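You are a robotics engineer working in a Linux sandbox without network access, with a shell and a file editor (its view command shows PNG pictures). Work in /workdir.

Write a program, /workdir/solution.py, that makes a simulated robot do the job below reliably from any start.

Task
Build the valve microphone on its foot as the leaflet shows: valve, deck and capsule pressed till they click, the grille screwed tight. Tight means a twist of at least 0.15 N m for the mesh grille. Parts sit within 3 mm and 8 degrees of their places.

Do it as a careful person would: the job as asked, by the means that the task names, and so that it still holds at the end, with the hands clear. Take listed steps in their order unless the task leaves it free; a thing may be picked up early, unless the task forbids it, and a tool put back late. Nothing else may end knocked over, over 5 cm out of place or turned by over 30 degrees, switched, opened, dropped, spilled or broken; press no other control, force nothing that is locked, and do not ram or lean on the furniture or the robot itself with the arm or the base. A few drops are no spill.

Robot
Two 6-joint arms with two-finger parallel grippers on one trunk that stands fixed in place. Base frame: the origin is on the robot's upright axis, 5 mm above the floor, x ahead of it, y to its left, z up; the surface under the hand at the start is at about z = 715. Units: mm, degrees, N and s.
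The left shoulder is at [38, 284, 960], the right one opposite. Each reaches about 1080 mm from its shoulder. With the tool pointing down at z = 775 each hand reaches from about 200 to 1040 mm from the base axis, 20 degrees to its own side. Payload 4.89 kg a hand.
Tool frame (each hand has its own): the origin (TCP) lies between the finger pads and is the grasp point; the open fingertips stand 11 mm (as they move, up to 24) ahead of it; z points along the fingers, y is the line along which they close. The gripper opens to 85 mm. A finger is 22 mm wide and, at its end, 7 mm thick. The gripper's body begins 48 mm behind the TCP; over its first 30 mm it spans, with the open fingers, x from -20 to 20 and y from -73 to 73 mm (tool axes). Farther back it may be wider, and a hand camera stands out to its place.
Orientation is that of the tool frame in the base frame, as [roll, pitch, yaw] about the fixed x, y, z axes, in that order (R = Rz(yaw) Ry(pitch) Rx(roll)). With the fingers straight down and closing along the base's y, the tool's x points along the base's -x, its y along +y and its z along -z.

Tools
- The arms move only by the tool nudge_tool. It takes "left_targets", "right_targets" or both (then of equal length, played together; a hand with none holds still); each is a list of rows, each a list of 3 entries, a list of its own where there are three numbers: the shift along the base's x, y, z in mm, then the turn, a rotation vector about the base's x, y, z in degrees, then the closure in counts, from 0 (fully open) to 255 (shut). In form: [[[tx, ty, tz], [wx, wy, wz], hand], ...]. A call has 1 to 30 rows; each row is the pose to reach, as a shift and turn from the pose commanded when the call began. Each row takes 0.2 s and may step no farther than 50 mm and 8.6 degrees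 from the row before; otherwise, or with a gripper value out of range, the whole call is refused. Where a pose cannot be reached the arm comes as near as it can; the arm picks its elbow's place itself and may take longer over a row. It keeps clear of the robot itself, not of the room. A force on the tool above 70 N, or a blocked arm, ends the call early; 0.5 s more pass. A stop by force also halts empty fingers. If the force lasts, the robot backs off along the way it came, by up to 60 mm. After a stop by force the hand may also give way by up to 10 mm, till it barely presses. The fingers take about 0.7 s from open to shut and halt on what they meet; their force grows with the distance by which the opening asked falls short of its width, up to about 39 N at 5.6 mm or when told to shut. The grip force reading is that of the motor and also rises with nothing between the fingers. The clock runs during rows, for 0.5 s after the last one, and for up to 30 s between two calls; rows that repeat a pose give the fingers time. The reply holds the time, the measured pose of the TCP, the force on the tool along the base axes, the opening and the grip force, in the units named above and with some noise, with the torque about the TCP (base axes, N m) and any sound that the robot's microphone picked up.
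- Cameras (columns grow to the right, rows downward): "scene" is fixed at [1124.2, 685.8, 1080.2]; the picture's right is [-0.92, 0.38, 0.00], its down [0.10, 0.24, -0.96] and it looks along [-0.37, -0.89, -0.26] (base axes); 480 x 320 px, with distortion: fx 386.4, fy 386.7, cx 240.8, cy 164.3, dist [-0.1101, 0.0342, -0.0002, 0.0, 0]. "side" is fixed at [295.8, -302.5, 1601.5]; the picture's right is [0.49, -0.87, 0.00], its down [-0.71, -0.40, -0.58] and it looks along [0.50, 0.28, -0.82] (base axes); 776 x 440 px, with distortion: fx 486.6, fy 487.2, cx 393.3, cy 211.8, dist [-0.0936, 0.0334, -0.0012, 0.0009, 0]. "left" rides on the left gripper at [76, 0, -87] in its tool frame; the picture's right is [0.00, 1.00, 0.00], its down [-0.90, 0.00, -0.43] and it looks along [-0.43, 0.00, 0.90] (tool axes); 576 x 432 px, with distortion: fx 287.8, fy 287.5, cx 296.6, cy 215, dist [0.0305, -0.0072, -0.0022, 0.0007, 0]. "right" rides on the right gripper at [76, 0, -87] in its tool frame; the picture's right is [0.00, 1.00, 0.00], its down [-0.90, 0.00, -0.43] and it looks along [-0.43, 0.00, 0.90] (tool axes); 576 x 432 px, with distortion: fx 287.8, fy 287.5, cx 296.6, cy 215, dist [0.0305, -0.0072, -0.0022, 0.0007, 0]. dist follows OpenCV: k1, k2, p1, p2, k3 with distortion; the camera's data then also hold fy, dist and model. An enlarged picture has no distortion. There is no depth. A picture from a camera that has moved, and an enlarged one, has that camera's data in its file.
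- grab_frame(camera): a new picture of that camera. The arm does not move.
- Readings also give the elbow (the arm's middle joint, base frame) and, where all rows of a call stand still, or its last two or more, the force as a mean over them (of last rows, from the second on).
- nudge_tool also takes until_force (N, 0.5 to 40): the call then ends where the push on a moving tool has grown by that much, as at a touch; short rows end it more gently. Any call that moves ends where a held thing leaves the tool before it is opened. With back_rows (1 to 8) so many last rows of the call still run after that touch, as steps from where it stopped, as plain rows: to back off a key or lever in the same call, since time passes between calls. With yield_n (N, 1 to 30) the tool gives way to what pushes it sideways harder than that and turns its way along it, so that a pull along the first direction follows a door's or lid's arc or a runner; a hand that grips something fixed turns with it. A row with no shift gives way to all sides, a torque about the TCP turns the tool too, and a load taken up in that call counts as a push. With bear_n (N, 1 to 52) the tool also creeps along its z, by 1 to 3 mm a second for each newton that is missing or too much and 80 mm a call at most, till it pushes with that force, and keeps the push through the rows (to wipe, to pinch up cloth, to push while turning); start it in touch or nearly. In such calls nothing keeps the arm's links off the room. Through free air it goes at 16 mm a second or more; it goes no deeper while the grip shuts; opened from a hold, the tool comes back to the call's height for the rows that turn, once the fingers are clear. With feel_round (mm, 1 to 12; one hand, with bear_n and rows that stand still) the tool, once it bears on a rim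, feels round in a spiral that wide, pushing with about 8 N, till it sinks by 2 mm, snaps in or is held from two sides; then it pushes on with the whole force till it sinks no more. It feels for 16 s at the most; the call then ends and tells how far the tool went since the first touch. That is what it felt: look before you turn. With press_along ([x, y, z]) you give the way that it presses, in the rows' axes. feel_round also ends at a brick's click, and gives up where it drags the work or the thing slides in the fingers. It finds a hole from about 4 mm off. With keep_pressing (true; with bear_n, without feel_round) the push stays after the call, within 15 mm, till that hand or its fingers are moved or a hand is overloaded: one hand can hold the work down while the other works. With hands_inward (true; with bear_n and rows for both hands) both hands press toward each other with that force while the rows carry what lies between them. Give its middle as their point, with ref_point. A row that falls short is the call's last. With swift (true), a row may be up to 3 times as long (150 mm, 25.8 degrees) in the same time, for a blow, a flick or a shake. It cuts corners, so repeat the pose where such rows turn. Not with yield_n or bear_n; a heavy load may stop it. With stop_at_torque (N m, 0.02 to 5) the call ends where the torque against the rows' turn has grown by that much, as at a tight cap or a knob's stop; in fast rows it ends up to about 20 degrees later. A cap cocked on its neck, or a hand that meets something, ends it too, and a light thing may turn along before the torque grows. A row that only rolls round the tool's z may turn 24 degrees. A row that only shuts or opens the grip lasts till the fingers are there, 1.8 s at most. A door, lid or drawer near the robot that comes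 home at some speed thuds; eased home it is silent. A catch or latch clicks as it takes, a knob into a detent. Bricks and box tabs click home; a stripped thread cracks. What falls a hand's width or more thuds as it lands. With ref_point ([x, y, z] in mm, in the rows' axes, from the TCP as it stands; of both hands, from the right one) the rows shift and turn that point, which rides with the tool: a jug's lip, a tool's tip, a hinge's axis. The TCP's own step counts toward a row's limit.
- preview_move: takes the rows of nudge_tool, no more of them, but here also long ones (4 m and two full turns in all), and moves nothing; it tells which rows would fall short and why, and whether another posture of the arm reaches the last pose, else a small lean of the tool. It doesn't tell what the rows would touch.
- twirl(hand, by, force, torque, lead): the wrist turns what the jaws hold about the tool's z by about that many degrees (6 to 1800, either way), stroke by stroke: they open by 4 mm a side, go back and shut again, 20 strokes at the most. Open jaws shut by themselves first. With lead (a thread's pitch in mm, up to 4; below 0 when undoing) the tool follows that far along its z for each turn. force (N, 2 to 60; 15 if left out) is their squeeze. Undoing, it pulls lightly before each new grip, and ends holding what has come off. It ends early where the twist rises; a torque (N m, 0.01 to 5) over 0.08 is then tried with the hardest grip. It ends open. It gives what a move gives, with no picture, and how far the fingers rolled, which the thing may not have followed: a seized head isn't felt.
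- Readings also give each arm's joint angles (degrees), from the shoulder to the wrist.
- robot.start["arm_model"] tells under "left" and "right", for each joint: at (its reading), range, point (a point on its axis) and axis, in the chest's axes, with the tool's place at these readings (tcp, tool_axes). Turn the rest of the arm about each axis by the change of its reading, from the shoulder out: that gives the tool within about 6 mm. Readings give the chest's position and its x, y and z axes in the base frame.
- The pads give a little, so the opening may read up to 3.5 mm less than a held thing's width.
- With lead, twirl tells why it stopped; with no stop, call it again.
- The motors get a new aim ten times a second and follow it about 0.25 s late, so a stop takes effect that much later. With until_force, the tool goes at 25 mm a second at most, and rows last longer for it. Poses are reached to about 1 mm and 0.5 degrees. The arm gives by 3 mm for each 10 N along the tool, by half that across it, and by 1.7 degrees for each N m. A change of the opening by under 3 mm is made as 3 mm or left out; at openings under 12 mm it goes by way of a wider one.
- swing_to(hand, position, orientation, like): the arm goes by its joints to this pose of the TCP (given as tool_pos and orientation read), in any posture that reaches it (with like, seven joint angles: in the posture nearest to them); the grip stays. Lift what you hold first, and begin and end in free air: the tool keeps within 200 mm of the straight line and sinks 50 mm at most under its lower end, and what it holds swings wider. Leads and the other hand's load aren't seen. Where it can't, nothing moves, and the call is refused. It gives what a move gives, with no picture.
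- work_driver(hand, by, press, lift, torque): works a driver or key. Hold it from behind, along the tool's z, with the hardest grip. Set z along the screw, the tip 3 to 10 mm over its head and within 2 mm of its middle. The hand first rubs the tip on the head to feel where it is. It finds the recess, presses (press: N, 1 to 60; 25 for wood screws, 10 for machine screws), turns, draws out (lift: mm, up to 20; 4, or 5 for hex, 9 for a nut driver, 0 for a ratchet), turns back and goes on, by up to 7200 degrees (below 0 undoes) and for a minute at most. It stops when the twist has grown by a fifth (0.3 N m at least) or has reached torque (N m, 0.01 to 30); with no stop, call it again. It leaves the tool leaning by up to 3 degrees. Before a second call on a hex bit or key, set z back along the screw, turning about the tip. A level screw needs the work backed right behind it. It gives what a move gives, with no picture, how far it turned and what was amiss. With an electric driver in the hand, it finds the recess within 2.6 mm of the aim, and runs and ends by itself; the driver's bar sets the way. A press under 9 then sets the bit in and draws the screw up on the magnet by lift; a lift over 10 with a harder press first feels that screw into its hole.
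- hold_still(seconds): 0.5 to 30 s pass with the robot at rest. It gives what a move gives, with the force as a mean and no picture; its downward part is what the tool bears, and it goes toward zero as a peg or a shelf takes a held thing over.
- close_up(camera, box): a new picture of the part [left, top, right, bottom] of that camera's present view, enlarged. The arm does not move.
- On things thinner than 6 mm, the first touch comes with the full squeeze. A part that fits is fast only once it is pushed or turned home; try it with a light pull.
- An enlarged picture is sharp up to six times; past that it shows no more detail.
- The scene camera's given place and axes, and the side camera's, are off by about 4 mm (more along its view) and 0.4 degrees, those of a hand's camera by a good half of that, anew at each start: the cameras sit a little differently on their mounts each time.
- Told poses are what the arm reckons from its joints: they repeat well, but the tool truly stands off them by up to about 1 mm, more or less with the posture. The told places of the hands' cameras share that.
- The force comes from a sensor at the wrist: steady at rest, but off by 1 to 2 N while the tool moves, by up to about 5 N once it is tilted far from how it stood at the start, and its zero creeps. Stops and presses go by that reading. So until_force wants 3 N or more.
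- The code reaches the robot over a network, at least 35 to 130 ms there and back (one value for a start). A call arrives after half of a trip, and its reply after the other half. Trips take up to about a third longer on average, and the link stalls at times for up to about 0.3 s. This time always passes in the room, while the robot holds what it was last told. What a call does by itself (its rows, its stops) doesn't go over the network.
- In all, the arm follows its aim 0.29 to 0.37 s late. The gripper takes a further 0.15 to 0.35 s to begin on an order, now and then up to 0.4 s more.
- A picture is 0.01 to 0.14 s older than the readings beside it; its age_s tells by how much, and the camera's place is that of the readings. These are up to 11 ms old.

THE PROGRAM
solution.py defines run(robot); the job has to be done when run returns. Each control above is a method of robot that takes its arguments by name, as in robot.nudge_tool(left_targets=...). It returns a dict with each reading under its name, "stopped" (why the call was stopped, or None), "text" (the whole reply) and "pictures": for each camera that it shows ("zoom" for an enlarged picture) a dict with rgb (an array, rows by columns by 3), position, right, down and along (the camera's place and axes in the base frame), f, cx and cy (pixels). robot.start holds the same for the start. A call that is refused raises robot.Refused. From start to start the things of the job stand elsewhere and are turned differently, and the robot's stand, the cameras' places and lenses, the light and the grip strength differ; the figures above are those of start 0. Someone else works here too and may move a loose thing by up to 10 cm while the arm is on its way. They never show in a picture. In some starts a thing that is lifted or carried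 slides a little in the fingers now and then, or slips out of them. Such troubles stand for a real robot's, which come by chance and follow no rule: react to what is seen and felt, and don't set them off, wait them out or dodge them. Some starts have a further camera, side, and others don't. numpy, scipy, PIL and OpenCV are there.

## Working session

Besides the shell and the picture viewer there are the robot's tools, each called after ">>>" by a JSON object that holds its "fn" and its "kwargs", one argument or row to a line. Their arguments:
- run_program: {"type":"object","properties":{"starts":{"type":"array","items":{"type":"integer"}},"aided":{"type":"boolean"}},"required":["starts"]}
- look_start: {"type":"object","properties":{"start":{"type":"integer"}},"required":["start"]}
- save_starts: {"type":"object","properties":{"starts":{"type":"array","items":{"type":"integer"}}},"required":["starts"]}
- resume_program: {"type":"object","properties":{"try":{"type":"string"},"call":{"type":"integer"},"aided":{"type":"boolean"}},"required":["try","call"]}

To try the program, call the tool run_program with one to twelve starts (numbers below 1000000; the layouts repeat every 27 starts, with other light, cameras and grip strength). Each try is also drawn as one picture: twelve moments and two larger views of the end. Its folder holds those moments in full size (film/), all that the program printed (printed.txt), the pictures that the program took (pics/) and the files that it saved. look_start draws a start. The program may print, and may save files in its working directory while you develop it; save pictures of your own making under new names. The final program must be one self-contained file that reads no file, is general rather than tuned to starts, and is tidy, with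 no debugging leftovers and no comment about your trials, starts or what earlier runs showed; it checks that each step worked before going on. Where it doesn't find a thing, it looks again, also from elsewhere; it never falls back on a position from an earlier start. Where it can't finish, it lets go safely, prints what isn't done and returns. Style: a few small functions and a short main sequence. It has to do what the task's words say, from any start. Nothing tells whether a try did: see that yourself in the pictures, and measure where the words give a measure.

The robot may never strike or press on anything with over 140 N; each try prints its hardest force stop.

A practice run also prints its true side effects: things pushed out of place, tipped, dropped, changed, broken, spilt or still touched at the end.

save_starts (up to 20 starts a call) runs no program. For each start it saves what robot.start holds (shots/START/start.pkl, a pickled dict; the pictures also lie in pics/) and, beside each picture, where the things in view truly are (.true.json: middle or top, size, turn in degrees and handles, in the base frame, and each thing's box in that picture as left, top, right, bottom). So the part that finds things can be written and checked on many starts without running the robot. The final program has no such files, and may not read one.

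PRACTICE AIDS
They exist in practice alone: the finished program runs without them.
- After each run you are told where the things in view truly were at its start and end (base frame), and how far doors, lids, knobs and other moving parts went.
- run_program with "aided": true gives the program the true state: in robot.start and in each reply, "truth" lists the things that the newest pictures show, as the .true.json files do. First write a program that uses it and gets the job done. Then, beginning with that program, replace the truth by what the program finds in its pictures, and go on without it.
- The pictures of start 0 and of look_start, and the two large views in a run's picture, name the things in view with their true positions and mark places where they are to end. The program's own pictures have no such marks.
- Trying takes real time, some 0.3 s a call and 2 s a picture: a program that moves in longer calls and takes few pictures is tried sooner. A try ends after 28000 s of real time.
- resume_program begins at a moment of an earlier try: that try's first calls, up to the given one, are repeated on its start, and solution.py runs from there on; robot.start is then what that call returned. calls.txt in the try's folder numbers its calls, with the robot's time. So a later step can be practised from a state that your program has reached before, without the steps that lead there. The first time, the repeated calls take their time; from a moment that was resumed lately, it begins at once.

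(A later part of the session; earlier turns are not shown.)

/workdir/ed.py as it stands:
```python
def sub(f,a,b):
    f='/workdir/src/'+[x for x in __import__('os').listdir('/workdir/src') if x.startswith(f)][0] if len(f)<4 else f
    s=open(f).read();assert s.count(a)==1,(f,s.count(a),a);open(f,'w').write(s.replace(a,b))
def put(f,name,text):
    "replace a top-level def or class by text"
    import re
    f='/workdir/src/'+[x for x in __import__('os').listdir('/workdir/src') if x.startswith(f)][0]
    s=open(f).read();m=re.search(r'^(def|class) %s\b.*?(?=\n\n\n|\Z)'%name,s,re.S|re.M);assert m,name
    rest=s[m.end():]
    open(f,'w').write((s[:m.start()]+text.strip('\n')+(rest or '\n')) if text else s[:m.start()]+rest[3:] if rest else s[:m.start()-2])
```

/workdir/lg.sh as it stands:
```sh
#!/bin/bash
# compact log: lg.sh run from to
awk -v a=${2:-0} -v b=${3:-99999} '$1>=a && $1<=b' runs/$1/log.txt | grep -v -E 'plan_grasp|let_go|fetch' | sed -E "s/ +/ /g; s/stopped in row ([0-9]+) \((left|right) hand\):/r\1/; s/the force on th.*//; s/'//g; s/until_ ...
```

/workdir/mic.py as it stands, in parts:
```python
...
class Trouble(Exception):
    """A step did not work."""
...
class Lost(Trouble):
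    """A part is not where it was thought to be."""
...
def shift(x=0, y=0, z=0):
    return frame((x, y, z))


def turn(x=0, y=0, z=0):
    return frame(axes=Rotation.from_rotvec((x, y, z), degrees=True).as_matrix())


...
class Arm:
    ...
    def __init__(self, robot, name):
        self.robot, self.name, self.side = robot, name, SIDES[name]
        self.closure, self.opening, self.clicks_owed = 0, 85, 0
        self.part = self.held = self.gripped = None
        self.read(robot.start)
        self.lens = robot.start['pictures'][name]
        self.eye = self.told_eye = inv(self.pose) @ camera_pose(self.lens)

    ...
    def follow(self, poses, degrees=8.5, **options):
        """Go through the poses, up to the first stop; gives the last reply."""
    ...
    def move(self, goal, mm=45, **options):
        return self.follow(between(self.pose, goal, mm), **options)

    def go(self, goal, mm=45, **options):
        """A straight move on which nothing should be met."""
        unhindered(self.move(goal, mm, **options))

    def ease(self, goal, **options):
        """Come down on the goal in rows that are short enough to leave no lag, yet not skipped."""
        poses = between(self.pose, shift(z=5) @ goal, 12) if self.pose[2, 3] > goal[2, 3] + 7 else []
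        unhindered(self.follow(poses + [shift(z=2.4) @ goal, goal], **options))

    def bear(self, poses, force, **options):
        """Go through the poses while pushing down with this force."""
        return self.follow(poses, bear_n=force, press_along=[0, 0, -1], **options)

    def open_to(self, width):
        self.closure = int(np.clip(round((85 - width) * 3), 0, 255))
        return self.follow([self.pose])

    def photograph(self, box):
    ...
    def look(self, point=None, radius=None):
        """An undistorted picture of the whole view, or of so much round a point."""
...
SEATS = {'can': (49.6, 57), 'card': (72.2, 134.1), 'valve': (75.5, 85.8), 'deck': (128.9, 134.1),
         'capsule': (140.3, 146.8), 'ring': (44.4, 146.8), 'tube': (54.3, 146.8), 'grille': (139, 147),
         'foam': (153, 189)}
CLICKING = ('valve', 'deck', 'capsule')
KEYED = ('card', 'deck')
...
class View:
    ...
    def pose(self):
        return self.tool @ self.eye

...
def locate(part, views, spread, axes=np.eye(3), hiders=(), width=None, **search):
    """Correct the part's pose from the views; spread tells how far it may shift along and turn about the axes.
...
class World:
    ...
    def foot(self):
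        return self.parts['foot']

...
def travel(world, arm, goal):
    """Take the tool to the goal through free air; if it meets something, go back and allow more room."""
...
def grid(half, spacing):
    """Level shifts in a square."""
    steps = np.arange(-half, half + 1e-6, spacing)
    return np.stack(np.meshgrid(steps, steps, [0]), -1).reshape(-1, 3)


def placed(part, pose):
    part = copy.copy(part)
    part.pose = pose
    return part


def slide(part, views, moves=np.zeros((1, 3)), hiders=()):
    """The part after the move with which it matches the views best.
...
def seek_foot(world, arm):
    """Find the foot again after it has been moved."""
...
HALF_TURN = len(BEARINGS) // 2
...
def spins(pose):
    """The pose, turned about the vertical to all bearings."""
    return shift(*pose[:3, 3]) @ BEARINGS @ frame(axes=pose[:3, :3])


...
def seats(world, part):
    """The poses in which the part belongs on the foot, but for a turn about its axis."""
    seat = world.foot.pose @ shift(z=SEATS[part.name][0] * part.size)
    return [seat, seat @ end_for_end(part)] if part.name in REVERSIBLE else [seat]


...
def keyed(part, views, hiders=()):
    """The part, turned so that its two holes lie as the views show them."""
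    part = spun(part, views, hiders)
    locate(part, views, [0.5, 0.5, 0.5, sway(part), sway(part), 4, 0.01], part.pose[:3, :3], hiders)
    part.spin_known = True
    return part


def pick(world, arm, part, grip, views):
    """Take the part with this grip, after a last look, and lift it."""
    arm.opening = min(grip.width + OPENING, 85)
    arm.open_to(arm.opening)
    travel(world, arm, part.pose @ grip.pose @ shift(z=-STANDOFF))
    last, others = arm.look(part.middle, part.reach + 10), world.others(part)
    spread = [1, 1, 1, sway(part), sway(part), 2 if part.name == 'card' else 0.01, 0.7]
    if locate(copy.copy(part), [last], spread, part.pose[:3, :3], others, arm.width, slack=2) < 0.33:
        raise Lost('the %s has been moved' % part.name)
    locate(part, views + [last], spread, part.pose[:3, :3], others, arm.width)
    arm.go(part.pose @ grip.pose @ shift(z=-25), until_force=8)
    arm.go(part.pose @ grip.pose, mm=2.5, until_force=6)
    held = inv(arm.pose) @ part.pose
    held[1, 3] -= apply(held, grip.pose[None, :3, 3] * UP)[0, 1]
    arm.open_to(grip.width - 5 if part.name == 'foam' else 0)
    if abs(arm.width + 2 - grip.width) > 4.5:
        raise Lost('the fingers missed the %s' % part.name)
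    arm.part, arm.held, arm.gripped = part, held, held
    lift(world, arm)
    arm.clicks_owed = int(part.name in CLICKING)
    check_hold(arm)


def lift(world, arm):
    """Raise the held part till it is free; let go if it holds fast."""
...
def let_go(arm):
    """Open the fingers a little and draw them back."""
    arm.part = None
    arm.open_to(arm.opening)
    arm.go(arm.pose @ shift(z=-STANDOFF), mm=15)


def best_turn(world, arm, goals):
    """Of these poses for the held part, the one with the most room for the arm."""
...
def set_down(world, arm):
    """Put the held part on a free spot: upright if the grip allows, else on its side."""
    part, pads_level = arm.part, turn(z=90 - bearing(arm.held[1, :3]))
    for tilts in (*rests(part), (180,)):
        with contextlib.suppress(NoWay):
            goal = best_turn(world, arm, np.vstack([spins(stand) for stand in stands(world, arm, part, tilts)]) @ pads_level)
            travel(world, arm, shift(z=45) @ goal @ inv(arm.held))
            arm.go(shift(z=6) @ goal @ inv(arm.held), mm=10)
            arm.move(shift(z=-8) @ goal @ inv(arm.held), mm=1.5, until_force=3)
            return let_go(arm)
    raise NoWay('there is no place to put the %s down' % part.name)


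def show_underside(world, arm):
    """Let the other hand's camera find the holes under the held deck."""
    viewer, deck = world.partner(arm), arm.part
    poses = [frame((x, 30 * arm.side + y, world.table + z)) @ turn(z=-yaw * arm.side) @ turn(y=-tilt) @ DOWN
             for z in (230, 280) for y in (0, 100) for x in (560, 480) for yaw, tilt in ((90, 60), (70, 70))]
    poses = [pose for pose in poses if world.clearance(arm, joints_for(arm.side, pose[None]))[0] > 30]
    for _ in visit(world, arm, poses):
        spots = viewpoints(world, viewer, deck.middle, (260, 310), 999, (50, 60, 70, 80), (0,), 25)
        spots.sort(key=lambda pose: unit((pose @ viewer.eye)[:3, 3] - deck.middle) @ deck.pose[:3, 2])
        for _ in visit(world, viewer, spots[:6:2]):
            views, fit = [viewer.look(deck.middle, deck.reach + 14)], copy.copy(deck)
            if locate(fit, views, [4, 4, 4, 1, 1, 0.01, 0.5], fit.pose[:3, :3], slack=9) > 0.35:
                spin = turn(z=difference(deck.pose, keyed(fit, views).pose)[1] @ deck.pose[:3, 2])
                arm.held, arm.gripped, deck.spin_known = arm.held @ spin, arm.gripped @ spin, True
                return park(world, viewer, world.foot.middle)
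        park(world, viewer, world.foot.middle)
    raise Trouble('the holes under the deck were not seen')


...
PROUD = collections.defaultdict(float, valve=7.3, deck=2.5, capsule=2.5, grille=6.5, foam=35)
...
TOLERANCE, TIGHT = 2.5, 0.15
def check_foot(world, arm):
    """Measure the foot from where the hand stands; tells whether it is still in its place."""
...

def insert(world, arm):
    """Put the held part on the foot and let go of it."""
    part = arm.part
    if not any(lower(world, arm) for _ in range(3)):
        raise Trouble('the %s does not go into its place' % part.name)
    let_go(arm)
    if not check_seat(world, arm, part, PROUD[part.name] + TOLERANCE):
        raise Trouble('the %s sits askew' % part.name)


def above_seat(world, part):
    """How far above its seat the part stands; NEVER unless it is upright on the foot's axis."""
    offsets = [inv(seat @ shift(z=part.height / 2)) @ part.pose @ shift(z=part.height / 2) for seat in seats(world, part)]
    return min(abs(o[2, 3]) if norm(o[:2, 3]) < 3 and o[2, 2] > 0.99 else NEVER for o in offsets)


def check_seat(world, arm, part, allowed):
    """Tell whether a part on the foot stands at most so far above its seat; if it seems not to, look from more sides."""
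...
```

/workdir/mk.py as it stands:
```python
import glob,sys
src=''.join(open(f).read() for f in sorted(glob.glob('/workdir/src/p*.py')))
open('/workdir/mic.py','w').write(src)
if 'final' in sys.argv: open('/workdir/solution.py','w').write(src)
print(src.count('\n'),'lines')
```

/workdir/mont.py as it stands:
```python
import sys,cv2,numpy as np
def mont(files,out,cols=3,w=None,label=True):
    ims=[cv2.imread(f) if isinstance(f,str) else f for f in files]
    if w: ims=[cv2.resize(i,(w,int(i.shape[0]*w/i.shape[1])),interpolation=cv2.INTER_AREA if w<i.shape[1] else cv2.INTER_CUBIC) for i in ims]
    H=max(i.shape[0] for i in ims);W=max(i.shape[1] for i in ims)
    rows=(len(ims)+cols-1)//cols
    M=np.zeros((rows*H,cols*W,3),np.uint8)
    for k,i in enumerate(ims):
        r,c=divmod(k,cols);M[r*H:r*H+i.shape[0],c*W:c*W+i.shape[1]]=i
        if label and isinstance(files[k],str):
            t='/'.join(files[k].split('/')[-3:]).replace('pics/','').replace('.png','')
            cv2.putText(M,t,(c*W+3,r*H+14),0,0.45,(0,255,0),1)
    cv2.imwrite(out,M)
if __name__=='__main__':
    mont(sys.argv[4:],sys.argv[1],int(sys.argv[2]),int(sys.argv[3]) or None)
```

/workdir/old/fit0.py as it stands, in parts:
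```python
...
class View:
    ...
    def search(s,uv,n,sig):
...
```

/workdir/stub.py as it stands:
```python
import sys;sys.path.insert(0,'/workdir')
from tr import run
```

```bash
cd /workdir; sed -n '703,706p;744,747p;799,803p' runs/048_start4/calls.txt | cut -c1-300; W=200 ./lg.sh 048_start4 799 900; W=160 ./lg.sh 048_start1 276 316; grep -h "^ *[0-9]* *[0-9.]* *\(left\|right\) [01]\." runs/048_start{1,4}/log.txt | cut -c1-420
```

```text
703 1380.3 s nudge_tool
704 1383.0 s nudge_tool
705 1385.0 s nudge_tool
706 1385.9 s nudge_tool
744 1432.6 s nudge_tool
745 1433.9 s nudge_tool
746 1436.2 s nudge_tool
747 1437.1 s nudge_tool
799 1524.1 s nudge_tool
800 1527.0 s nudge_tool
801 1528.3 s nudge_tool
802 1530.8 s nudge_tool
803 1533.8 s nudge_tool
 802 1530.8 insert right
 802 1530.8 lower right
 805 1535.0 fit#280 check_foot foot 1 0.59 [-0.37 0.03 0.03] [0. 0. -0.27] sw 0.25
 807 1536.3 fit#281 check_foot foot 1 0.70 [-0.43 -0.17 -0.05] [0. -0. 0.68] sw -0.18
 809 1539.2 = 1.00
 811 1542.0 check_seat right foam 37.50
 812 1542.0 fit#282 check_seat foam 1 0.85 [0.99 0.63 -3.02] [0.04 0.39 0.] sw 0.14
 812 1542.0 check_seat right foam 2.50
 813 1542.0 fit#283 check_seat foam 1 0.86 [0.08 0.09 -0.53] [0.02 0.08 0.] sw 0.28
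 817 1550.2 fit#285 check_seat foam 3 0.82 [-0.24 -0.34 0.28] [-0.01 -0.06 -0.] sw -0.20
 817 1550.2 empty_hands
 276 416.6 find_parts
 301 434.6 = 1.00
 301 434.6 ===== capsule
 301 434.6 examine left capsule
 308 456.2 fit#93 examine capsule 2 0.85 [0.04 0.6 -0.54] [-0.51 -0.33 -0.] sw -0.05
 308 456.2 fit#95 examine capsule 2 0.51 [-1.84 2.25 -5.5] [0.02 -0.71 0.] sw 0.13
 308 456.2 fit#97 examine capsule 2 0.85 [0.01 0.01 0.01] [0. -0. -0.] sw -0.05
 308 456.2 pick left capsule grip(tilt -134 cost 34)
 311 465.7 fit#98 pick capsule 1 0.69 [0.25 0.12 0.45] [0. -0. -0.] sw 0.01
 311 465.7 fit#100 pick capsule 3 0.76 [0.02 0.01 0.17] [-0. 0. 0.] sw -0.04
 316 474.2 fit#101 check_hold capsule 1 0.77 [0.24 0.07 -0.13] [0.06 0.42 -0.] sw 0.59
 316 474.2 fit#102 check_hold capsule 1 0.78 [0.82 0.06 -0.24] [0.18 0.47 -0.] sw 0.18
 316 474.2 set_down left
 126  139.8  left 0.971754665829387 {'foot': [827.0, 92.0, 804.0], 'ring': [635.0, 220.0, 732.0], 'tube': [628.0, 14.0, 780.0], 'foam': [573.0, 105.0, 752.0], 'can': [812.0, 197.0, 737.0], 'capsule': [917.0, 235.0, 736.0], 'card': [832.0, -5.0, 747.0], 'grille': [658.0, 107.0, 764.0], 'deck': [957.0, -64.0, 735.0], 'valve': [933.0, 97.0, 760.0], 'holder': [937.0, -1.0, 744.0]}
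 124  139.0  right 1.028052539191216 {'foot': [805.0, -310.0, 803.0], 'ring': [685.0, -400.0, 739.0], 'tube': [549.0, -260.0, 764.0], 'foam': [640.0, -169.0, 748.0], 'grille': [614.0, -353.0, 760.0], 'valve': [916.0, -321.0, 757.0], 'card': [797.0, -174.0, 728.0], 'holder': [907.0, -416.0, 740.0], 'capsule': [991.0, -412.0, 745.0], 'can': [960.0, -491.0, 734.0], 'deck': [1024.0, -263.0, 743.0]}
```

```bash
cd /workdir && ls runs/048_start1/dbg | sed -n '86,100p' | tr '\n' ' '; python3 mont.py v/a.png 3 480 runs/048_start1/dbg/088* runs/048_start1/dbg/089* runs/048_start1/dbg/096* runs/048_start1/dbg/097* runs/048_start1/dbg/098* runs/048_start1/dbg/101*
```

```text
086_examine_capsule.jpg 087_examine_capsule.jpg 088_examine_capsule.jpg 089_pick_capsule.jpg 090_pick_capsule.jpg 091_pick_capsule.jpg 092_examine_capsule.jpg 093_examine_capsule.jpg 094_examine_capsule.jpg 095_examine_capsule.jpg 096_examine_capsule.jpg 097_examine_capsule.jpg 098_pick_capsule.jpg 099_pick_capsule.jpg 100_pick_capsule.jpg 
```

View /workdir/v/a.png

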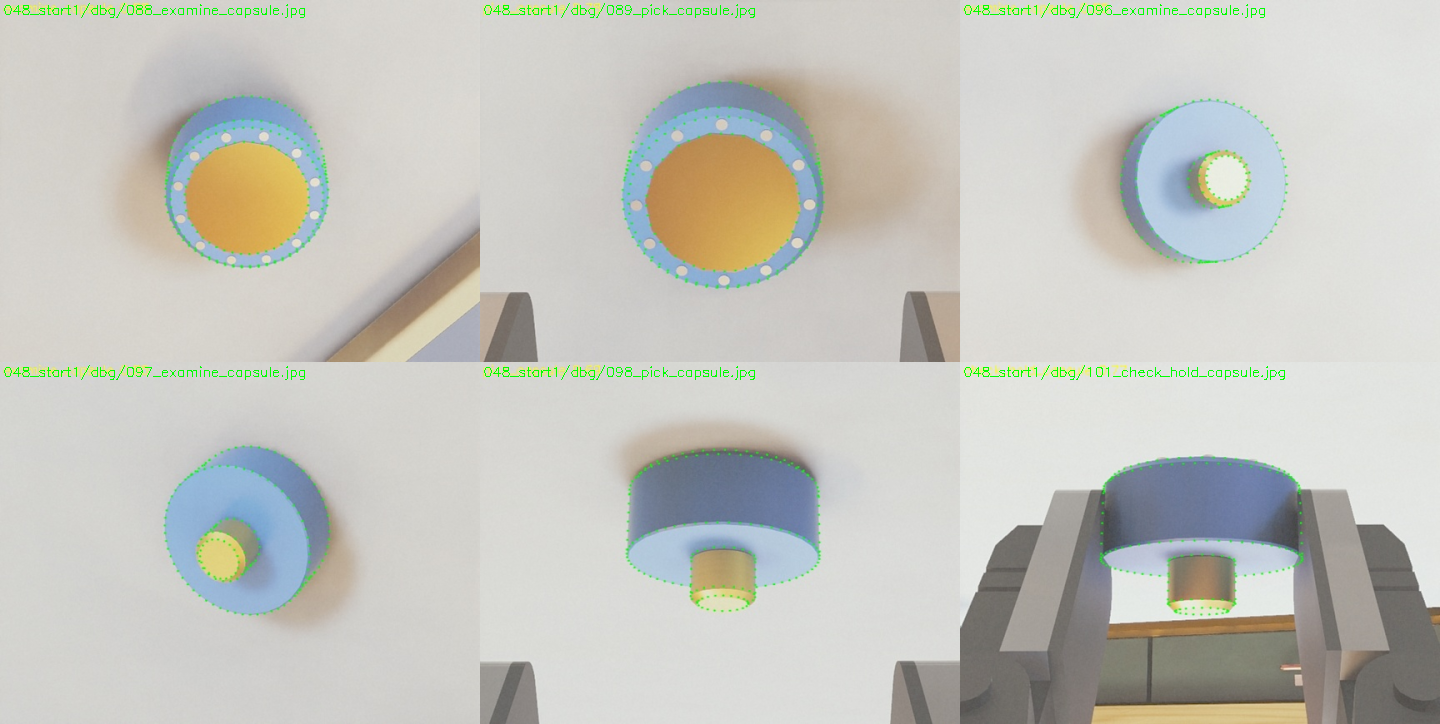

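```bash
cd /workdir && cat > solution.py <<'E'
import cv2
def run(robot):
    print(robot.start['text'][:600])
    def pic(n):
        r=robot.close_up(camera='left',box=[148,140,448,365]);cv2.imwrite(f'/workdir/v/cap{n}.png',r['pictures']['zoom']['rgb'][...,::-1])
    pic(0)
    r=robot.nudge_tool(left_targets=[[[0,0,0],[0,0,0],255]]);print(r['text'][:600])
    pic(1)
E
```

```text
(no output)
```

>>> {"fn": "resume_program", "kwargs": {
  "try": "048_start1",
  "call": 271
}}

```text
start 1: the program ran to its end; ended at 411 s after 3 calls; force stops 0; side effects: none; picture: runs/050_start1/film.png
truly, at the start (base frame, mm): transformer can middle [813.0, 197.0, 737.0], turned -19.0 degrees; round circuit card middle [833.0, -6.0, 745.0], turned 118.0 degrees; trim ring middle [636.0, 220.0, 731.0], turned -92.0 degrees; body tube middle [629.0, 13.0, 779.0], turned -67.0 degrees; foam windscreen middle [574.0, 105.0, 752.0], turned 130.0 degrees; miniature valve middle [933.0, 96.0, 761.0], turned -178.0 degrees; capsule deck middle [958.0, -65.0, 735.0], turned 86.0 degrees; microphone capsule middle [919.0, 235.0, 736.0], turned 61.0 degrees; mesh grille middle [659.0, 107.0, 763.0], turned -98.0 degrees; coiled lead middle [454.0, -313.0, 1136.0], turned -88.0 degrees; yellow duster middle [514.0, -102.0, 744.0], its own corners [[421.0, -106.0, 727.0], [525.0, -87.0, 727.0], [613.0, -164.0, 727.0], [436.0, -170.0, 727.0]], 30% lying open
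truly, at the end (base frame, mm): transformer can middle [827.0, 92.0, 798.0], turned 68.0 degrees; round circuit card middle [827.0, 92.0, 816.0], turned 2.0 degrees; trim ring middle [636.0, 220.0, 731.0], turned -92.0 degrees; body tube middle [629.0, 13.0, 779.0], turned -67.0 degrees; foam windscreen middle [574.0, 105.0, 752.0], turned 130.0 degrees; miniature valve middle [827.0, 92.0, 834.0], turned -151.0 degrees; capsule deck middle [828.0, 92.0, 872.0], turned -178.0 degrees; microphone capsule middle [995.0, 279.0, 736.0], turned -174.0 degrees; mesh grille middle [659.0, 107.0, 763.0], turned -98.0 degrees; microphone foot middle [828.0, 92.0, 804.0], turned -178.0 degrees; microphone job board middle [829.0, 68.0, 732.0], turned -178.0 degrees; coiled lead middle [454.0, -313.0, 1136.0], turned -88.0 degrees; capsule holder middle [938.0, -1.0, 744.0], turned -178.0 degrees
time: 409.7
left_tool_pos: [918.5, 235.2, 759.7]
left_orientation: [180.0, -0.1, -88.3]
left_contact_force: [-0.2, -0.2, 0.1]
left_wrist_torque: [0.02, -0.01, 0.01]
left_width: 40.3
left_finger_force: 0.1
left_joint angles: [3.3, 67.9, 0.0, 39.7, 107.6, 89.9, 95.0]
left_elbow: [453.1, 390.0, 1120.2]
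right_tool_pos: [260.1, -249.2, 1099.9]
right_orientation: [-179.8, 0.0, -179.8]
right_contact_force: [-0.2, -0.4, 0.3]
right_wrist_torque: [0.07, -0.03, 0.0]
right_width: 85.1
right_finger_force: 0.1
right_joint angles: [10.1, -38.1, 0.0, 121.1, 83.0, 90.2, 9.9]
right_elbow: [-199.0, -459.1, 1294.
time: 411.4
left_tool_pos: [918.5, 235.1, 759.9]
left_orientation: [179.7, 0.3, -88.8]
left_contact_force: [-0.2, -0.7, 0.2]
left_mean force: [-0.05, -0.61, 0.11]
left_wrist_torque: [0.09, -0.03, 0.01]
left_width: 0.0
left_finger_force: 30.4
left_joint angles: [3.4, 68.2, 0.0, 38.9, 106.8, 90.2, 94.6]
left_elbow: [454.0, 389.2, 1118.0]
right_tool_pos: [260.0, -249.2, 1099.9]
right_orientation: [-179.8, 0.0, -179.8]
right_contact_force: [-0.3, -0.3, 0.2]
right_mean force: [-0.3, -0.41, 0.4]
right_wrist_torque: [0.06, -0.05, 0.0]
right_width: 85.1
right_finger_force: 0.1
right_joint angles: [10.
```

```bash
cd /workdir && python3 mont.py v/a.png 2 400 v/cap0.png v/cap1.png
```

```text
(no output)
```

View /workdir/v/a.png

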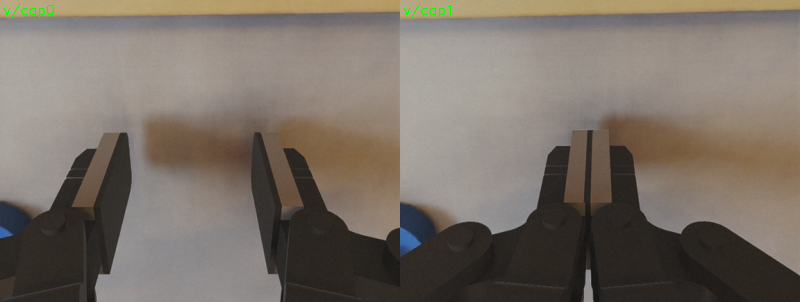

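```bash
cd /workdir && python3 - <<'E'
import re,glob,collections,numpy as np
D=collections.defaultdict(list)
for f in glob.glob('runs/048_*/log.txt'):
    last=None
    for l in open(f):
        m=re.search(r'fit#\d+ (\w+) (\w+) (\d) ([\d.]+) .* sw (-?[\d.]+)',l)
        if not m: continue
        if m[1]=='pick' and m[3]=='3': last=float(m[5])
        elif m[1]=='check_hold' and last is not None: D[m[2]].append((last,float(m[5])));last=None
for k,v in D.items():
    v=np.array(v);print(k,'pick',v[:,0].round(1),'diff',(v[:,1]-v[:,0]).round(1))
E
```

```text
can pick [-1.8 -2.2 -0.6 -1.9  0.7 -0.3 -0.1 -0.8 -1.7 -0.1  0.4  0.1] diff [-0.7 -0.4 -1.5 -0.7  0.5 -0.4 -1.  -0.6 -0.2 -0.4 -0.3 -1.7]
card pick [ 0.2  0.5  0.1  0.1  0.1 -0.1  0.  -0.2] diff [-0.6 -0.1 -0.4 -0.2  0.  -0.2  0.2 -0.2]
valve pick [ 0.   0.1  0.1  0.3 -0.1 -0.2] diff [-0.6 -0.5 -0.3 -0.4 -0.2 -0.2]
deck pick [ 0.1  0.3  0.  -0.2  0.  -0.2  0.6] diff [-0.4 -0.3 -0.2 -0.   0.2 -0.1 -0.4]
capsule pick [ 0.4  0.2  0.3  0.4  0.5  0.1 -0.   0.8  0.2] diff [ 0.2 -0.3 -0.8 -0.2 -0.  -0.3  0.6 -0.3 -0.6]
ring pick [ 0.   0.2  0.1 -0.5 -0.   0.1] diff [-0.2 -0.2 -0.  -0.2 -0.2  0. ]
tube pick [-0.2  0.2  0.2  0.   0.1  0.1] diff [ 0.1 -0.5  0.  -0.5 -0.1  0. ]
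grille pick [0.1 0.4 0.3 0.1 0.1 0.1 0.4] diff [-0.2 -0.5 -0.5 -0.2  0.5 -0.  -0.2]
```

```bash
cd /workdir && python3 - <<'E'
from ed import *
put('p6','spun','''
def spun(part, views, hiders=(), stride=6):
    """A part with two rods or holes, turned about its axis to match the views."""
    return max((slide(placed(part, part.pose @ turn(z=angle)), views, grid(1.5, 1.5), hiders)
                for angle in range(0, 180, stride)), key=lambda fit: fit.evidence)
''')
sub('p9',"    part = spun(part, views, hiders)\n","    part = spun(part, views, hiders, 2)\n")
sub('p9','''    arm.open_to(grip.width - 5 if part.name == 'foam' else 0)''','''    arm.open_to(grip.width - 8 if part.name == 'foam' else 0)''')
sub('p9','''    arm.part, arm.held, arm.gripped = part, held, held
    lift(world, arm)
    arm.clicks_owed = int(part.name in CLICKING)
    check_hold(arm)
''','''    part.pose = arm.pose @ held
    check_hold(arm, part, swell=0.5)
    lift(world, arm)
    arm.clicks_owed = int(part.name in CLICKING)
''')
put('p9','check_hold','''
def check_hold(arm, part, swell=0.1):
    """See how the part now sits between the fingers; the foam is too far out of shape for that."""
    if part.name != 'foam':
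        views = [arm.look(part.middle, part.reach + 9)]
        across, axis = arm.pose[:3, 1], part.pose[:3, 2]
        axes = Rotation.from_matrix(np.c_[np.cross(across, axis), across, axis]).as_matrix()
        spin = 3 if part.name == 'card' else 0.01
        firm, slid = copy.copy(part), copy.copy(part)
        firm.support = locate(firm, views, [0.6, 0.5, 0.6, 0.1, 1, spin, swell], axes, width=arm.width, slack=1.5)
        slid.support = locate(slid, views, [2, 0.5, 5, 0.3, 6, spin, swell], axes, width=arm.width, slack=9,
                              reaches=(2, 1.3, 0.8, 0.5, 0.3, 0.2))
        fit = slid if slid.support > firm.support + 0.06 else firm
        if fit.support < 0.28:
            raise Lost('the %s does not sit in the fingers as it should' % part.name)
        part.pose, part.swell = fit.pose, fit.swell
    arm.part, arm.held = part, inv(arm.pose) @ part.pose
''')
sub('p9','''            travel(world, arm, shift(z=45) @ goal @ inv(arm.held))
            arm.go(shift(z=6)''','''            travel(world, arm, shift(z=45) @ goal @ inv(arm.held))
            with contextlib.suppress(Lost):
                check_hold(arm, part)
            arm.go(shift(z=6)''')
sub('p9',"arm.held, arm.gripped, deck.spin_known = arm.held @ spin, arm.gripped @ spin, True","arm.held, deck.spin_known = arm.held @ spin, True")
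sub('p1',"self.part = self.held = self.gripped = None","self.part = self.held = None")
sub('p1',"""        return self.follow([self.pose])
""","""        if self.follow([self.pose])['stopped']:
            self.follow([self.pose])
""")
put('p9','lower','''
def lower(world, arm, spin, wary):
    """Bring the held part over its seat and down, if wary only with the foot in sight; tells whether it got there."""
    name, proud = arm.part.name, max(PROUD[arm.part.name], TOLERANCE)
    height, guided = np.array(SEATS[name]) * world.size
    goals = [pose for seat in seats(world, arm.part) for pose in spins(seat)[::HALF_TURN if name in KEYED else 1]]
    seat = turn(z=spin) @ inv(world.foot.pose) @ best_turn(world, arm, goals)

    def tool(above):
        return world.foot.pose @ shift(z=above) @ seat @ inv(arm.held)
    travel(world, arm, tool(world.foot.height - height + 20))
    for above in sorted({world.foot.height + 12, guided + 6}, reverse=True):
        arm.ease(tool(above - height), until_force=5)
        check_hold(arm, arm.part)
        if not check_foot(world, arm) and wary:
            return False
    arm.go(tool(guided - height + 3))
    arm.move(tool(proud - 7.5 if name == 'foam' else -6), mm=2.5, until_force=4)
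    for feel in (0, 0, 1.5, 2.5):
        if arm.pose[2, 3] > tool(proud)[2, 3]:
            if feel:
                arm.bear([arm.pose] * 3, 9, feel_round=feel)
            arm.move(shift(z=tool(-12)[2, 3] - arm.pose[2, 3]) @ arm.pose, mm=2.5, until_force=17 if name == 'valve' else 9)
    *aside, above = (arm.pose - tool(0))[:3, 3]
    return -4.5 < above < proud and norm(aside) < 4
''')
put('p9','insert','''
def insert(world, arm):
    """Put the held part on the foot and let go of it."""
    part = arm.part
    for attempt, spin in enumerate((0, 0, 4, -4)):
        if lower(world, arm, spin, wary=not attempt):
            break
        lift(world, arm)
        if not attempt:
            seek_foot(world, arm)
    else:
        raise Trouble('the %s does not go into its place' % part.name)
    let_go(arm)
    if not check_seat(world, arm, part, PROUD[part.name] + TOLERANCE):
        raise Trouble('the %s sits askew' % part.name)
''')
E
grep -n "open_to" src/*.py | grep -v "^src/p1" | grep -E "return|=.*open_to"; python3 mk.py; cp stub.py solution.py; ls CK; df -h /workdir | tail -1
```

```text
1664 lines
CK
/dev/vda        252G  6.5G   75G   8% /
```

>>> {"fn": "run_program", "kwargs": {
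  "starts": [2,3,5,7,8,10,12]
}}

```text
start 2: the program ran to its end; ended at 1345 s after 720 calls; force stops 0; side effects: none; picture: runs/051_start2/film.png
truly, at the start (base frame, mm): transformer can middle [950.0, 403.0, 727.0], turned 88.0 degrees; round circuit card middle [825.0, 444.0, 731.0], turned 58.0 degrees; trim ring middle [659.0, 118.0, 733.0], turned 88.0 degrees; body tube middle [797.0, -22.0, 757.0], turned -81.0 degrees; foam windscreen middle [869.0, 133.0, 754.0], turned -94.0 degrees; miniature valve middle [773.0, 329.0, 750.0], turned -94.0 degrees; capsule deck middle [636.0, 278.0, 725.0], turned -41.0 degrees; microphone capsule middle [954.0, 306.0, 726.0], turned -149.0 degrees; mesh grille middle [713.0, -22.0, 741.0], turned -88.0 degrees; microphone foot middle [767.0, 225.0, 792.0], turned -94.0 degrees; capsule holder middle [876.0, 323.0, 734.0], turned -94.0 degrees; microphone job board middle [792.0, 223.0, 723.0], turned -94.0 degrees
truly, at the end (base frame, mm): transformer can middle [768.0, 224.0, 787.0], turned -107.0 degrees; round circuit card middle [767.0, 225.0, 804.0], turned 85.0 degrees; trim ring middle [767.0, 224.0, 775.0], turned 168.0 degrees; body tube middle [768.0, 224.0, 819.0], turned -85.0 degrees; foam windscreen middle [870.0, 133.0, 754.0], turned -94.0 degrees; miniature valve middle [767.0, 225.0, 821.0], turned -100.0 degrees; capsule deck middle [768.0, 225.0, 858.0], turned -96.0 degrees; microphone capsule middle [768.0, 225.0, 869.0], turned -156.0 degrees; mesh grille middle [768.0, 225.0, 883.0], turned 100.0 degrees
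Mishap: the grille did not go home
Mishap: the grille did not go home
Mishap: the grille did not go home
Mishap: the grille did not go home
Mishap: the grille did not go home
Mishap: the grille did not go home
Mishap: the grille did not go home
Mishap: the grille did not go home
Mishap: the foot was not found again
Stopped, because the foot was not found again. Not built in: grille, foam.
built 7 t 1345.1 real 2412 tube@351 gril@382

start 3: the program ran to its end; ended at 930 s after 574 calls; force stops 0; side effects: none; picture: runs/051_start3/film.png
truly, at the start (base frame, mm): transformer can middle [679.0, -178.0, 737.0], turned -49.0 degrees; round circuit card middle [740.0, 140.0, 738.0], turned 80.0 degrees; trim ring middle [591.0, 90.0, 743.0], turned -126.0 degrees; body tube middle [506.0, -44.0, 769.0], turned 90.0 degrees; foam windscreen middle [664.0, -79.0, 764.0], turned 154.0 degrees; miniature valve middle [874.0, 36.0, 761.0], turned -174.0 degrees; capsule deck middle [945.0, 78.0, 747.0], turned 35.0 degrees; microphone capsule middle [888.0, -99.0, 748.0], turned -89.0 degrees; mesh grille middle [509.0, 50.0, 751.0], turned 100.0 degrees; coiled lead middle [423.0, -408.0, 1135.0], turned -84.0 degrees; yellow duster middle [468.0, -193.0, 743.0], its own corners [[375.0, -204.0, 726.0], [477.0, -178.0, 726.0], [571.0, -248.0, 726.0], [394.0, -267.0, 726.0]], 30% lying open; microphone foot middle [766.0, 24.0, 807.0], turned -174.0 degrees
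truly, at the end (base frame, mm): transformer can middle [766.0, 23.0, 801.0], turned -20.0 degrees; round circuit card middle [767.0, 23.0, 820.0], turned -174.0 degrees; trim ring middle [767.0, 23.0, 788.0], turned 104.0 degrees; body tube middle [637.0, -50.0, 762.0], turned 121.0 degrees; foam windscreen middle [649.0, -149.0, 763.0], turned 173.0 degrees; miniature valve middle [767.0, 23.0, 839.0], turned 99.0 degrees; capsule deck middle [767.0, 23.0, 880.0], turned 6.0 degrees; microphone capsule middle [767.0, 23.0, 892.0], turned -74.0 degrees; mesh grille middle [509.0, 50.0, 751.0], turned 100.0 degrees; coiled lead middle [423.0, -408.0, 1135.0], turned -84.0 degrees; microphone foot middle [767.0, 23.0, 807.0], turned -174.0 degrees; microphone job board middle [769.0, -2.0, 731.0], turned -174.0 degrees; capsule holder middle [885.0, -67.0, 743.0], turned -174.0 degrees; yellow duster middle [468.0, -193.0, 743.0], its own corners [[375.0, -204.0, 726.0], [477.0, -178.0, 726.0], [571.0, -248.0, 726.0], [394.0, -267.0, 726.0]], 30% lying open
Mishap: the can has been moved
Mishap: the can slipped out of the fingers
Mishap: the tube slipped out of the fingers
Mishap: the tube cannot be gripped where it seems to be
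Mishap: the tube cannot be gripped where it seems to be
Mishap: the tube cannot be gripped where it seems to be
EXC RuntimeError('too many mishaps')
built 6 t 927.3 real 1747 ring@408 tube@436

start 5: the program ran to its end; ended at 1156 s after 634 calls; force stops 1, the hardest at 70 N; side effects: none; picture: runs/051_start5/film.png
truly, at the start (base frame, mm): transformer can middle [925.0, 124.0, 736.0], turned -77.0 degrees; round circuit card middle [1081.0, 325.0, 728.0], turned -33.0 degrees; trim ring middle [660.0, 278.0, 718.0], turned 33.0 degrees; body tube middle [783.0, 117.0, 765.0], turned -102.0 degrees; foam windscreen middle [876.0, 98.0, 750.0], turned -136.0 degrees; miniature valve middle [940.0, 305.0, 747.0], turned -136.0 degrees; capsule deck middle [821.0, 336.0, 729.0], turned -111.0 degrees; microphone capsule middle [1020.0, 452.0, 723.0], turned -102.0 degrees; mesh grille middle [605.0, 71.0, 738.0], turned 111.0 degrees; yellow duster middle [761.0, -122.0, 731.0], its own corners [[695.0, -188.0, 714.0], [760.0, -104.0, 714.0], [877.0, -102.0, 714.0], [749.0, -225.0, 715.0]], 30% lying open; coiled lead middle [858.0, -320.0, 1124.0], turned -46.0 degrees
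truly, at the end (base frame, mm): transformer can middle [865.0, 231.0, 784.0], turned -59.0 degrees; round circuit card middle [865.0, 231.0, 801.0], turned 43.0 degrees; trim ring middle [865.0, 232.0, 772.0], turned 3.0 degrees; body tube middle [865.0, 231.0, 817.0], turned -46.0 degrees; foam windscreen middle [854.0, 77.0, 750.0], turned -136.0 degrees; miniature valve middle [865.0, 231.0, 819.0], turned 155.0 degrees; capsule deck middle [865.0, 231.0, 857.0], turned -136.0 degrees; microphone capsule middle [865.0, 231.0, 868.0], turned -101.0 degrees; mesh grille middle [865.0, 231.0, 882.0], turned -164.0 degrees; microphone foot middle [865.0, 231.0, 789.0], turned -136.0 degrees; microphone job board middle [882.0, 214.0, 719.0], turned -136.0 degrees; capsule holder middle [1009.0, 235.0, 730.0], turned -136.0 degrees; microphone leaflet middle [1155.0, 37.0, 846.0], turned -132.0 degrees; yellow duster middle [761.0, -122.0, 731.0], its own corners [[695.0, -188.0, 714.0], [760.0, -104.0, 714.0], [877.0, -102.0, 714.0], [749.0, -225.0, 715.0]], 30% lying open
Mishap: the fingers missed the foam
Mishap: the fingers missed the foam
Mishap: the fingers missed the foam
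Mishap: the fingers missed the foam
EXC RuntimeError('too many mishaps')
built 8 t 1153.2 real 2042 gril@355 foam@451

start 7: the simulator could not run this start; take another

start 8: the program ran to its end; ended at 2006 s after 1060 calls; force stops 1, the hardest at 70 N; side effects: none; picture: runs/051_start8/film.png
truly, at the start (base frame, mm): transformer can middle [865.0, -214.0, 725.0], turned -35.0 degrees; round circuit card middle [914.0, 26.0, 733.0], turned -69.0 degrees; trim ring middle [521.0, -26.0, 719.0], turned -4.0 degrees; body tube middle [565.0, -302.0, 736.0], turned 140.0 degrees; foam windscreen middle [669.0, -200.0, 751.0], turned -168.0 degrees; miniature valve middle [807.0, 16.0, 748.0], turned -131.0 degrees; capsule deck middle [968.0, -19.0, 735.0], turned 9.0 degrees; microphone capsule middle [866.0, 144.0, 723.0], turned 89.0 degrees; mesh grille middle [454.0, -116.0, 738.0], turned 112.0 degrees; coiled lead middle [776.0, -618.0, 1124.0], turned -41.0 degrees; yellow duster middle [663.0, -429.0, 732.0], its own corners [[602.0, -501.0, 715.0], [660.0, -411.0, 715.0], [776.0, -400.0, 715.0], [659.0, -533.0, 715.0]], 30% lying open; microphone foot middle [735.0, -67.0, 789.0], turned -131.0 degrees
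truly, at the end (base frame, mm): transformer can middle [736.0, -68.0, 784.0], turned 45.0 degrees; round circuit card middle [736.0, -68.0, 800.0], turned 49.0 degrees; trim ring middle [735.0, -68.0, 772.0], turned -13.0 degrees; body tube middle [736.0, -68.0, 816.0], turned 147.0 degrees; foam windscreen middle [669.0, -201.0, 751.0], turned -166.0 degrees; miniature valve middle [735.0, -68.0, 818.0], turned -115.0 degrees; capsule deck middle [736.0, -68.0, 854.0], turned 49.0 degrees; microphone capsule middle [736.0, -68.0, 865.0], turned 75.0 degrees; mesh grille middle [736.0, -68.0, 879.0], turned -177.0 degrees; microphone foot middle [736.0, -68.0, 789.0], turned -131.0 degrees; microphone job board middle [755.0, -84.0, 720.0], turned -131.0 degrees; capsule holder middle [886.0, -53.0, 731.0], turned -131.0 degrees; microphone leaflet middle [1024.0, -294.0, 847.0], turned -132.0 degrees
Mishap: the can has been moved
Mishap: stopped in row 6 (left hand): the force on the tool changed by as much as was asked; the commanded pose now lies on the row's line, as far along as the tool got
Mishap: the grille cannot be gripped where it seems to be
Mishap: the grille cannot be gripped where it seems to be
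Mishap: the grille cannot be gripped where it seems to be
Mishap: the fingers missed the foam
Mishap: the fingers missed the foam
Mishap: the fingers missed the foam
Mishap: the fingers missed the foam
EXC RuntimeError('too many mishaps')
built 8 t 2003.7 real 3038 gril@405 foam@876

start 10: the program ran to its end; ended at 1355 s after 642 calls; force stops 0; side effects: none; picture: runs/051_start10/film.png
truly, at the start (base frame, mm): transformer can middle [970.0, -45.0, 724.0], turned 116.0 degrees; round circuit card middle [960.0, 30.0, 720.0], turned -97.0 degrees; trim ring middle [549.0, -179.0, 730.0], turned -148.0 degrees; body tube middle [649.0, -283.0, 768.0], turned 77.0 degrees; foam windscreen middle [763.0, -223.0, 751.0], turned 59.0 degrees; miniature valve middle [798.0, 1.0, 748.0], turned -131.0 degrees; capsule deck middle [778.0, 174.0, 722.0], turned -82.0 degrees; microphone capsule middle [678.0, 26.0, 723.0], turned -105.0 degrees; mesh grille middle [658.0, -182.0, 750.0], turned 29.0 degrees; yellow duster middle [657.0, -441.0, 730.0], its own corners [[597.0, -513.0, 714.0], [654.0, -423.0, 714.0], [771.0, -411.0, 714.0], [654.0, -545.0, 714.0]], 30% lying open; coiled lead middle [771.0, -629.0, 1123.0], turned -41.0 degrees; microphone foot middle [729.0, -79.0, 793.0], turned -131.0 degrees; microphone leaflet middle [1028.0, -286.0, 845.0], turned -127.0 degrees; microphone job board middle [748.0, -96.0, 719.0], turned -131.0 degrees; capsule holder middle [875.0, -65.0, 730.0], turned -131.0 degrees
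truly, at the end (base frame, mm): transformer can middle [735.0, -78.0, 787.0], turned 138.0 degrees; round circuit card middle [735.0, -78.0, 805.0], turned -140.0 degrees; trim ring middle [736.0, -78.0, 775.0], turned 164.0 degrees; body tube middle [735.0, -78.0, 822.0], turned 76.0 degrees; foam windscreen middle [735.0, -78.0, 906.0], turned 32.0 degrees; miniature valve middle [735.0, -78.0, 824.0], turned -167.0 degrees; capsule deck middle [735.0, -78.0, 864.0], turned -139.0 degrees; microphone capsule middle [735.0, -78.0, 876.0], turned 13.0 degrees; mesh grille middle [735.0, -78.0, 891.0], turned 5.0 degrees; coiled lead middle [771.0, -629.0, 1123.0], turned -41.0 degrees
Mishap: the card does not go into its place
Mishap: the capsule slipped out of the fingers
built 9 t 1355.3 real 2527 gril@526 foam@614

start 12: the program ran to its end; ended at 1515 s after 780 calls; force stops 0; side effects: none; picture: runs/051_start12/film.png
truly, at the start (base frame, mm): transformer can middle [1015.0, 276.0, 737.0], turned 36.0 degrees; round circuit card middle [759.0, 449.0, 734.0], turned -53.0 degrees; trim ring middle [619.0, 400.0, 732.0], turned -56.0 degrees; body tube middle [708.0, 166.0, 780.0], turned 22.0 degrees; foam windscreen middle [830.0, 204.0, 764.0], turned -139.0 degrees; miniature valve middle [897.0, 407.0, 761.0], turned -139.0 degrees; capsule deck middle [897.0, 185.0, 742.0], turned 58.0 degrees; microphone capsule middle [1017.0, 378.0, 748.0], turned -40.0 degrees; mesh grille middle [663.0, 235.0, 763.0], turned 109.0 degrees; yellow duster middle [698.0, -8.0, 745.0], its own corners [[628.0, -70.0, 728.0], [698.0, 10.0, 728.0], [815.0, 5.0, 728.0], [680.0, -111.0, 728.0]], 30% lying open; coiled lead middle [784.0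, -211.0, 1137.0], turned -49.0 degrees
truly, at the end (base frame, mm): transformer can middle [821.0, 340.0, 798.0], turned -150.0 degrees; round circuit card middle [821.0, 340.0, 815.0], turned 41.0 degrees; trim ring middle [821.0, 341.0, 786.0], turned -9.0 degrees; body tube middle [821.0, 341.0, 832.0], turned 22.0 degrees; foam windscreen middle [872.0, 236.0, 764.0], turned -148.0 degrees; miniature valve middle [821.0, 340.0, 833.0], turned -58.0 degrees; capsule deck middle [821.0, 340.0, 872.0], turned 41.0 degrees; microphone capsule middle [821.0, 340.0, 883.0], turned -39.0 degrees; mesh grille middle [821.0, 340.0, 897.0], turned -14.0 degrees; yellow duster middle [698.0, -8.0, 745.0], its own corners [[628.0, -70.0, 728.0], [698.0, 10.0, 728.0], [815.0, 5.0, 728.0], [680.0, -111.0, 728.0]], 30% lying open; coiled lead middle [784.0, -211.0, 1137.0], turned -49.0 degrees; microphone foot middle [821.0, 340.0, 804.0], turned -139.0 degrees; microphone job board middle [838.0, 321.0, 733.0], turned -139.0 degrees; microphone leaflet middle [1103.0, 124.0, 860.0], turned -141.0 degrees; capsule holder middle [965.0, 329.0, 744.0], turned -139.0 degrees
Mishap: the foot was not found
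Mishap: the fingers missed the foam
Mishap: the foam is not where it was
Mishap: the fingers missed the foam
Mishap: the fingers missed the foam
EXC RuntimeError('too many mishaps')
built 8 t 1511.9 real 2407 gril@525 foam@608
```

```bash
cd /workdir; W=170 ./lg.sh 051_start2 382 500 | awk '!/bear_n: 1[26]/ || /heard|r[0-9]/' | head -70
```

```text
 382 663.4 CHECKPOINT grille real 1478
 382 663.4 ===== grille
 383 665.5 examine left grille
 388 677.2 fit#156 examine grille 2 0.66 [-0.2 0.48 1.32] [0.07 -0.11 -0.] sw 0.20
 388 677.2 fit#158 examine grille 2 0.22 [-0.53 0.51 2.85] [2.34 -1.42 0.] sw -0.13
 388 677.2 fit#160 examine grille 2 0.65 [-0.01 0.01 0.01] [-0. -0. -0.] sw 0.22
 388 677.2 pick left grille grip(tilt 0 cost 5)
 391 683.7 fit#161 pick grille 1 0.63 [0.22 -0.09 0.13] [0. -0. 0.] sw 0.24
 391 683.7 fit#163 pick grille 3 0.62 [0.07 -0.06 0.23] [0. -0. -0.] sw 0.16
 395 691.2 fit#164 check_hold grille 1 0.64 [-0.21 -0.25 -0.27] [0.1 0.15 0.] sw 0.09
 395 691.2 fit#165 check_hold grille 1 0.64 [-0.16 -0.23 -0.34] [0.2 0.15 0.] sw 0.17
 396 694.3 insert left
 396 694.3 lower left
 399 698.7 fit#166 check_hold grille 1 0.75 [0.19 -0.03 -0.21] [0.03 -0. 0.] sw 0.08
 399 698.7 fit#167 check_hold grille 1 0.75 [0.2 -0.03 -0.23] [0.07 -0.01 0.] sw 0.09
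 400 698.7 fit#168 check_foot foot 1 0.70 [0.1 0.11 0.01] [-0. 0. -0.02] sw 0.06
 402 701.6 fit#169 check_hold grille 1 0.74 [-0. 0.02 -0.02] [0.03 0.04 0.] sw 0.08
 402 701.6 fit#170 check_hold grille 1 0.75 [-0.01 0.02 -0.02] [0.05 0.04 0.] sw 0.08
 403 701.6 fit#171 check_foot foot 1 0.70 [0.34 0.19 0.02] [-0. 0. -0.2] sw 0.21
 405 705.2 > l {uf: 4} [767.1,226.5,903.2] F [0.0,-1.2,1.7] M [0.1,0.03,0.02] w 44.8 r4 
 406 706.7 > l {uf: 9} [767.4,226.3,903.3] F [0.1,-0.9,2.4] M [0.15,0.01,0.01] w 44.8 r4 
 407 708.3 > l {uf: 9} [767.4,226.4,903.3] F [0.7,-0.7,0.7] M [0.15,0.04,0.01] w 44.8 r4 
 408 725.7 > heard: pop l {bear_n: 9,feel_round: 1.5} [766.0,225.1,898.8] F [3.7,1.8,5.3] M [0.19,-0.1,-0.01] w 44.8 
 409 727.1 > l {uf: 9} [765.9,224.9,898.9] F [2.4,1.5,0.6] M [0.16,-0.13,-0.01] w 44.8 r3 
 410 728.6 > heard: snap l {} [764.6,223.8,898.5] F [0.3,-0.9,0.8] M [0.15,0.04,0.0] w 57.2 
 411 730.2 check_seat left grille 9.00
 412 730.2 fit#172 check_seat grille 1 0.68 [1.04 -0.09 -1.38] [0.43 0.53 0.] sw -0.04
 412 730.2 screw left grille
 417 748.9 > heard: pop l {bear_n: 12,stop_at_torque: 0.08} [767.2,224.9,898.7] F [-2.0,-0.1,10.2] M [0.12,0.08,0.02] w 45.2 
 418 750.8 > heard: snap l {} [767.1,225.0,898.7] F [-0.1,-0.6,0.7] M [0.11,-0.01,0.0] w 56.8 
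 422 767.5 > heard: pop l {bear_n: 12,stop_at_torque: 0.08} [766.8,225.2,898.6] F [-2.3,-0.5,12.7] M [0.37,0.11,0.05] w 44.8 
 423 769.3 > heard: snap l {} [766.8,225.2,898.6] F [0.0,-1.0,0.8] M [0.15,-0.01,0.01] w 56.4 
 427 786.0 > heard: pop l {bear_n: 12,stop_at_torque: 0.08} [767.8,224.6,898.8] F [-2.2,0.0,10.7] M [0.06,0.07,0.03] w 44.5 
 442 839.5 > l {bear_n: 12,stop_at_torque: 0.08} [767.2,225.0,899.6] F [-0.4,-0.3,2.1] M [0.06,0.04,-0.1] w 44.8 r11 the torque grew by the amount asked; the commanded po
 464 873.7 check_seat left grille 2.50
 465 873.7 fit#173 check_seat grille 1 0.78 [0.3 0.13 0.62] [-0.13 0.19 0.] sw 0.10
 465 873.7 empty_hands
 469 879.2 ===== grille
 469 879.2 screw left grille
 474 888.6 > l {bear_n: 12,stop_at_torque: 0.08} [768.2,224.4,896.0] F [1.5,-0.6,0.9] M [0.02,-0.13,-0.14] w 44.8 r2 the torque grew by the amount asked; the commanded po
 485 905.1 check_seat left grille 2.50
 486 905.1 fit#174 check_seat grille 1 0.77 [0.01 0.19 -0.24] [-0.06 -0.02 0.] sw 0.07
 486 905.1 empty_hands
 490 910.6 seek_foot left
```

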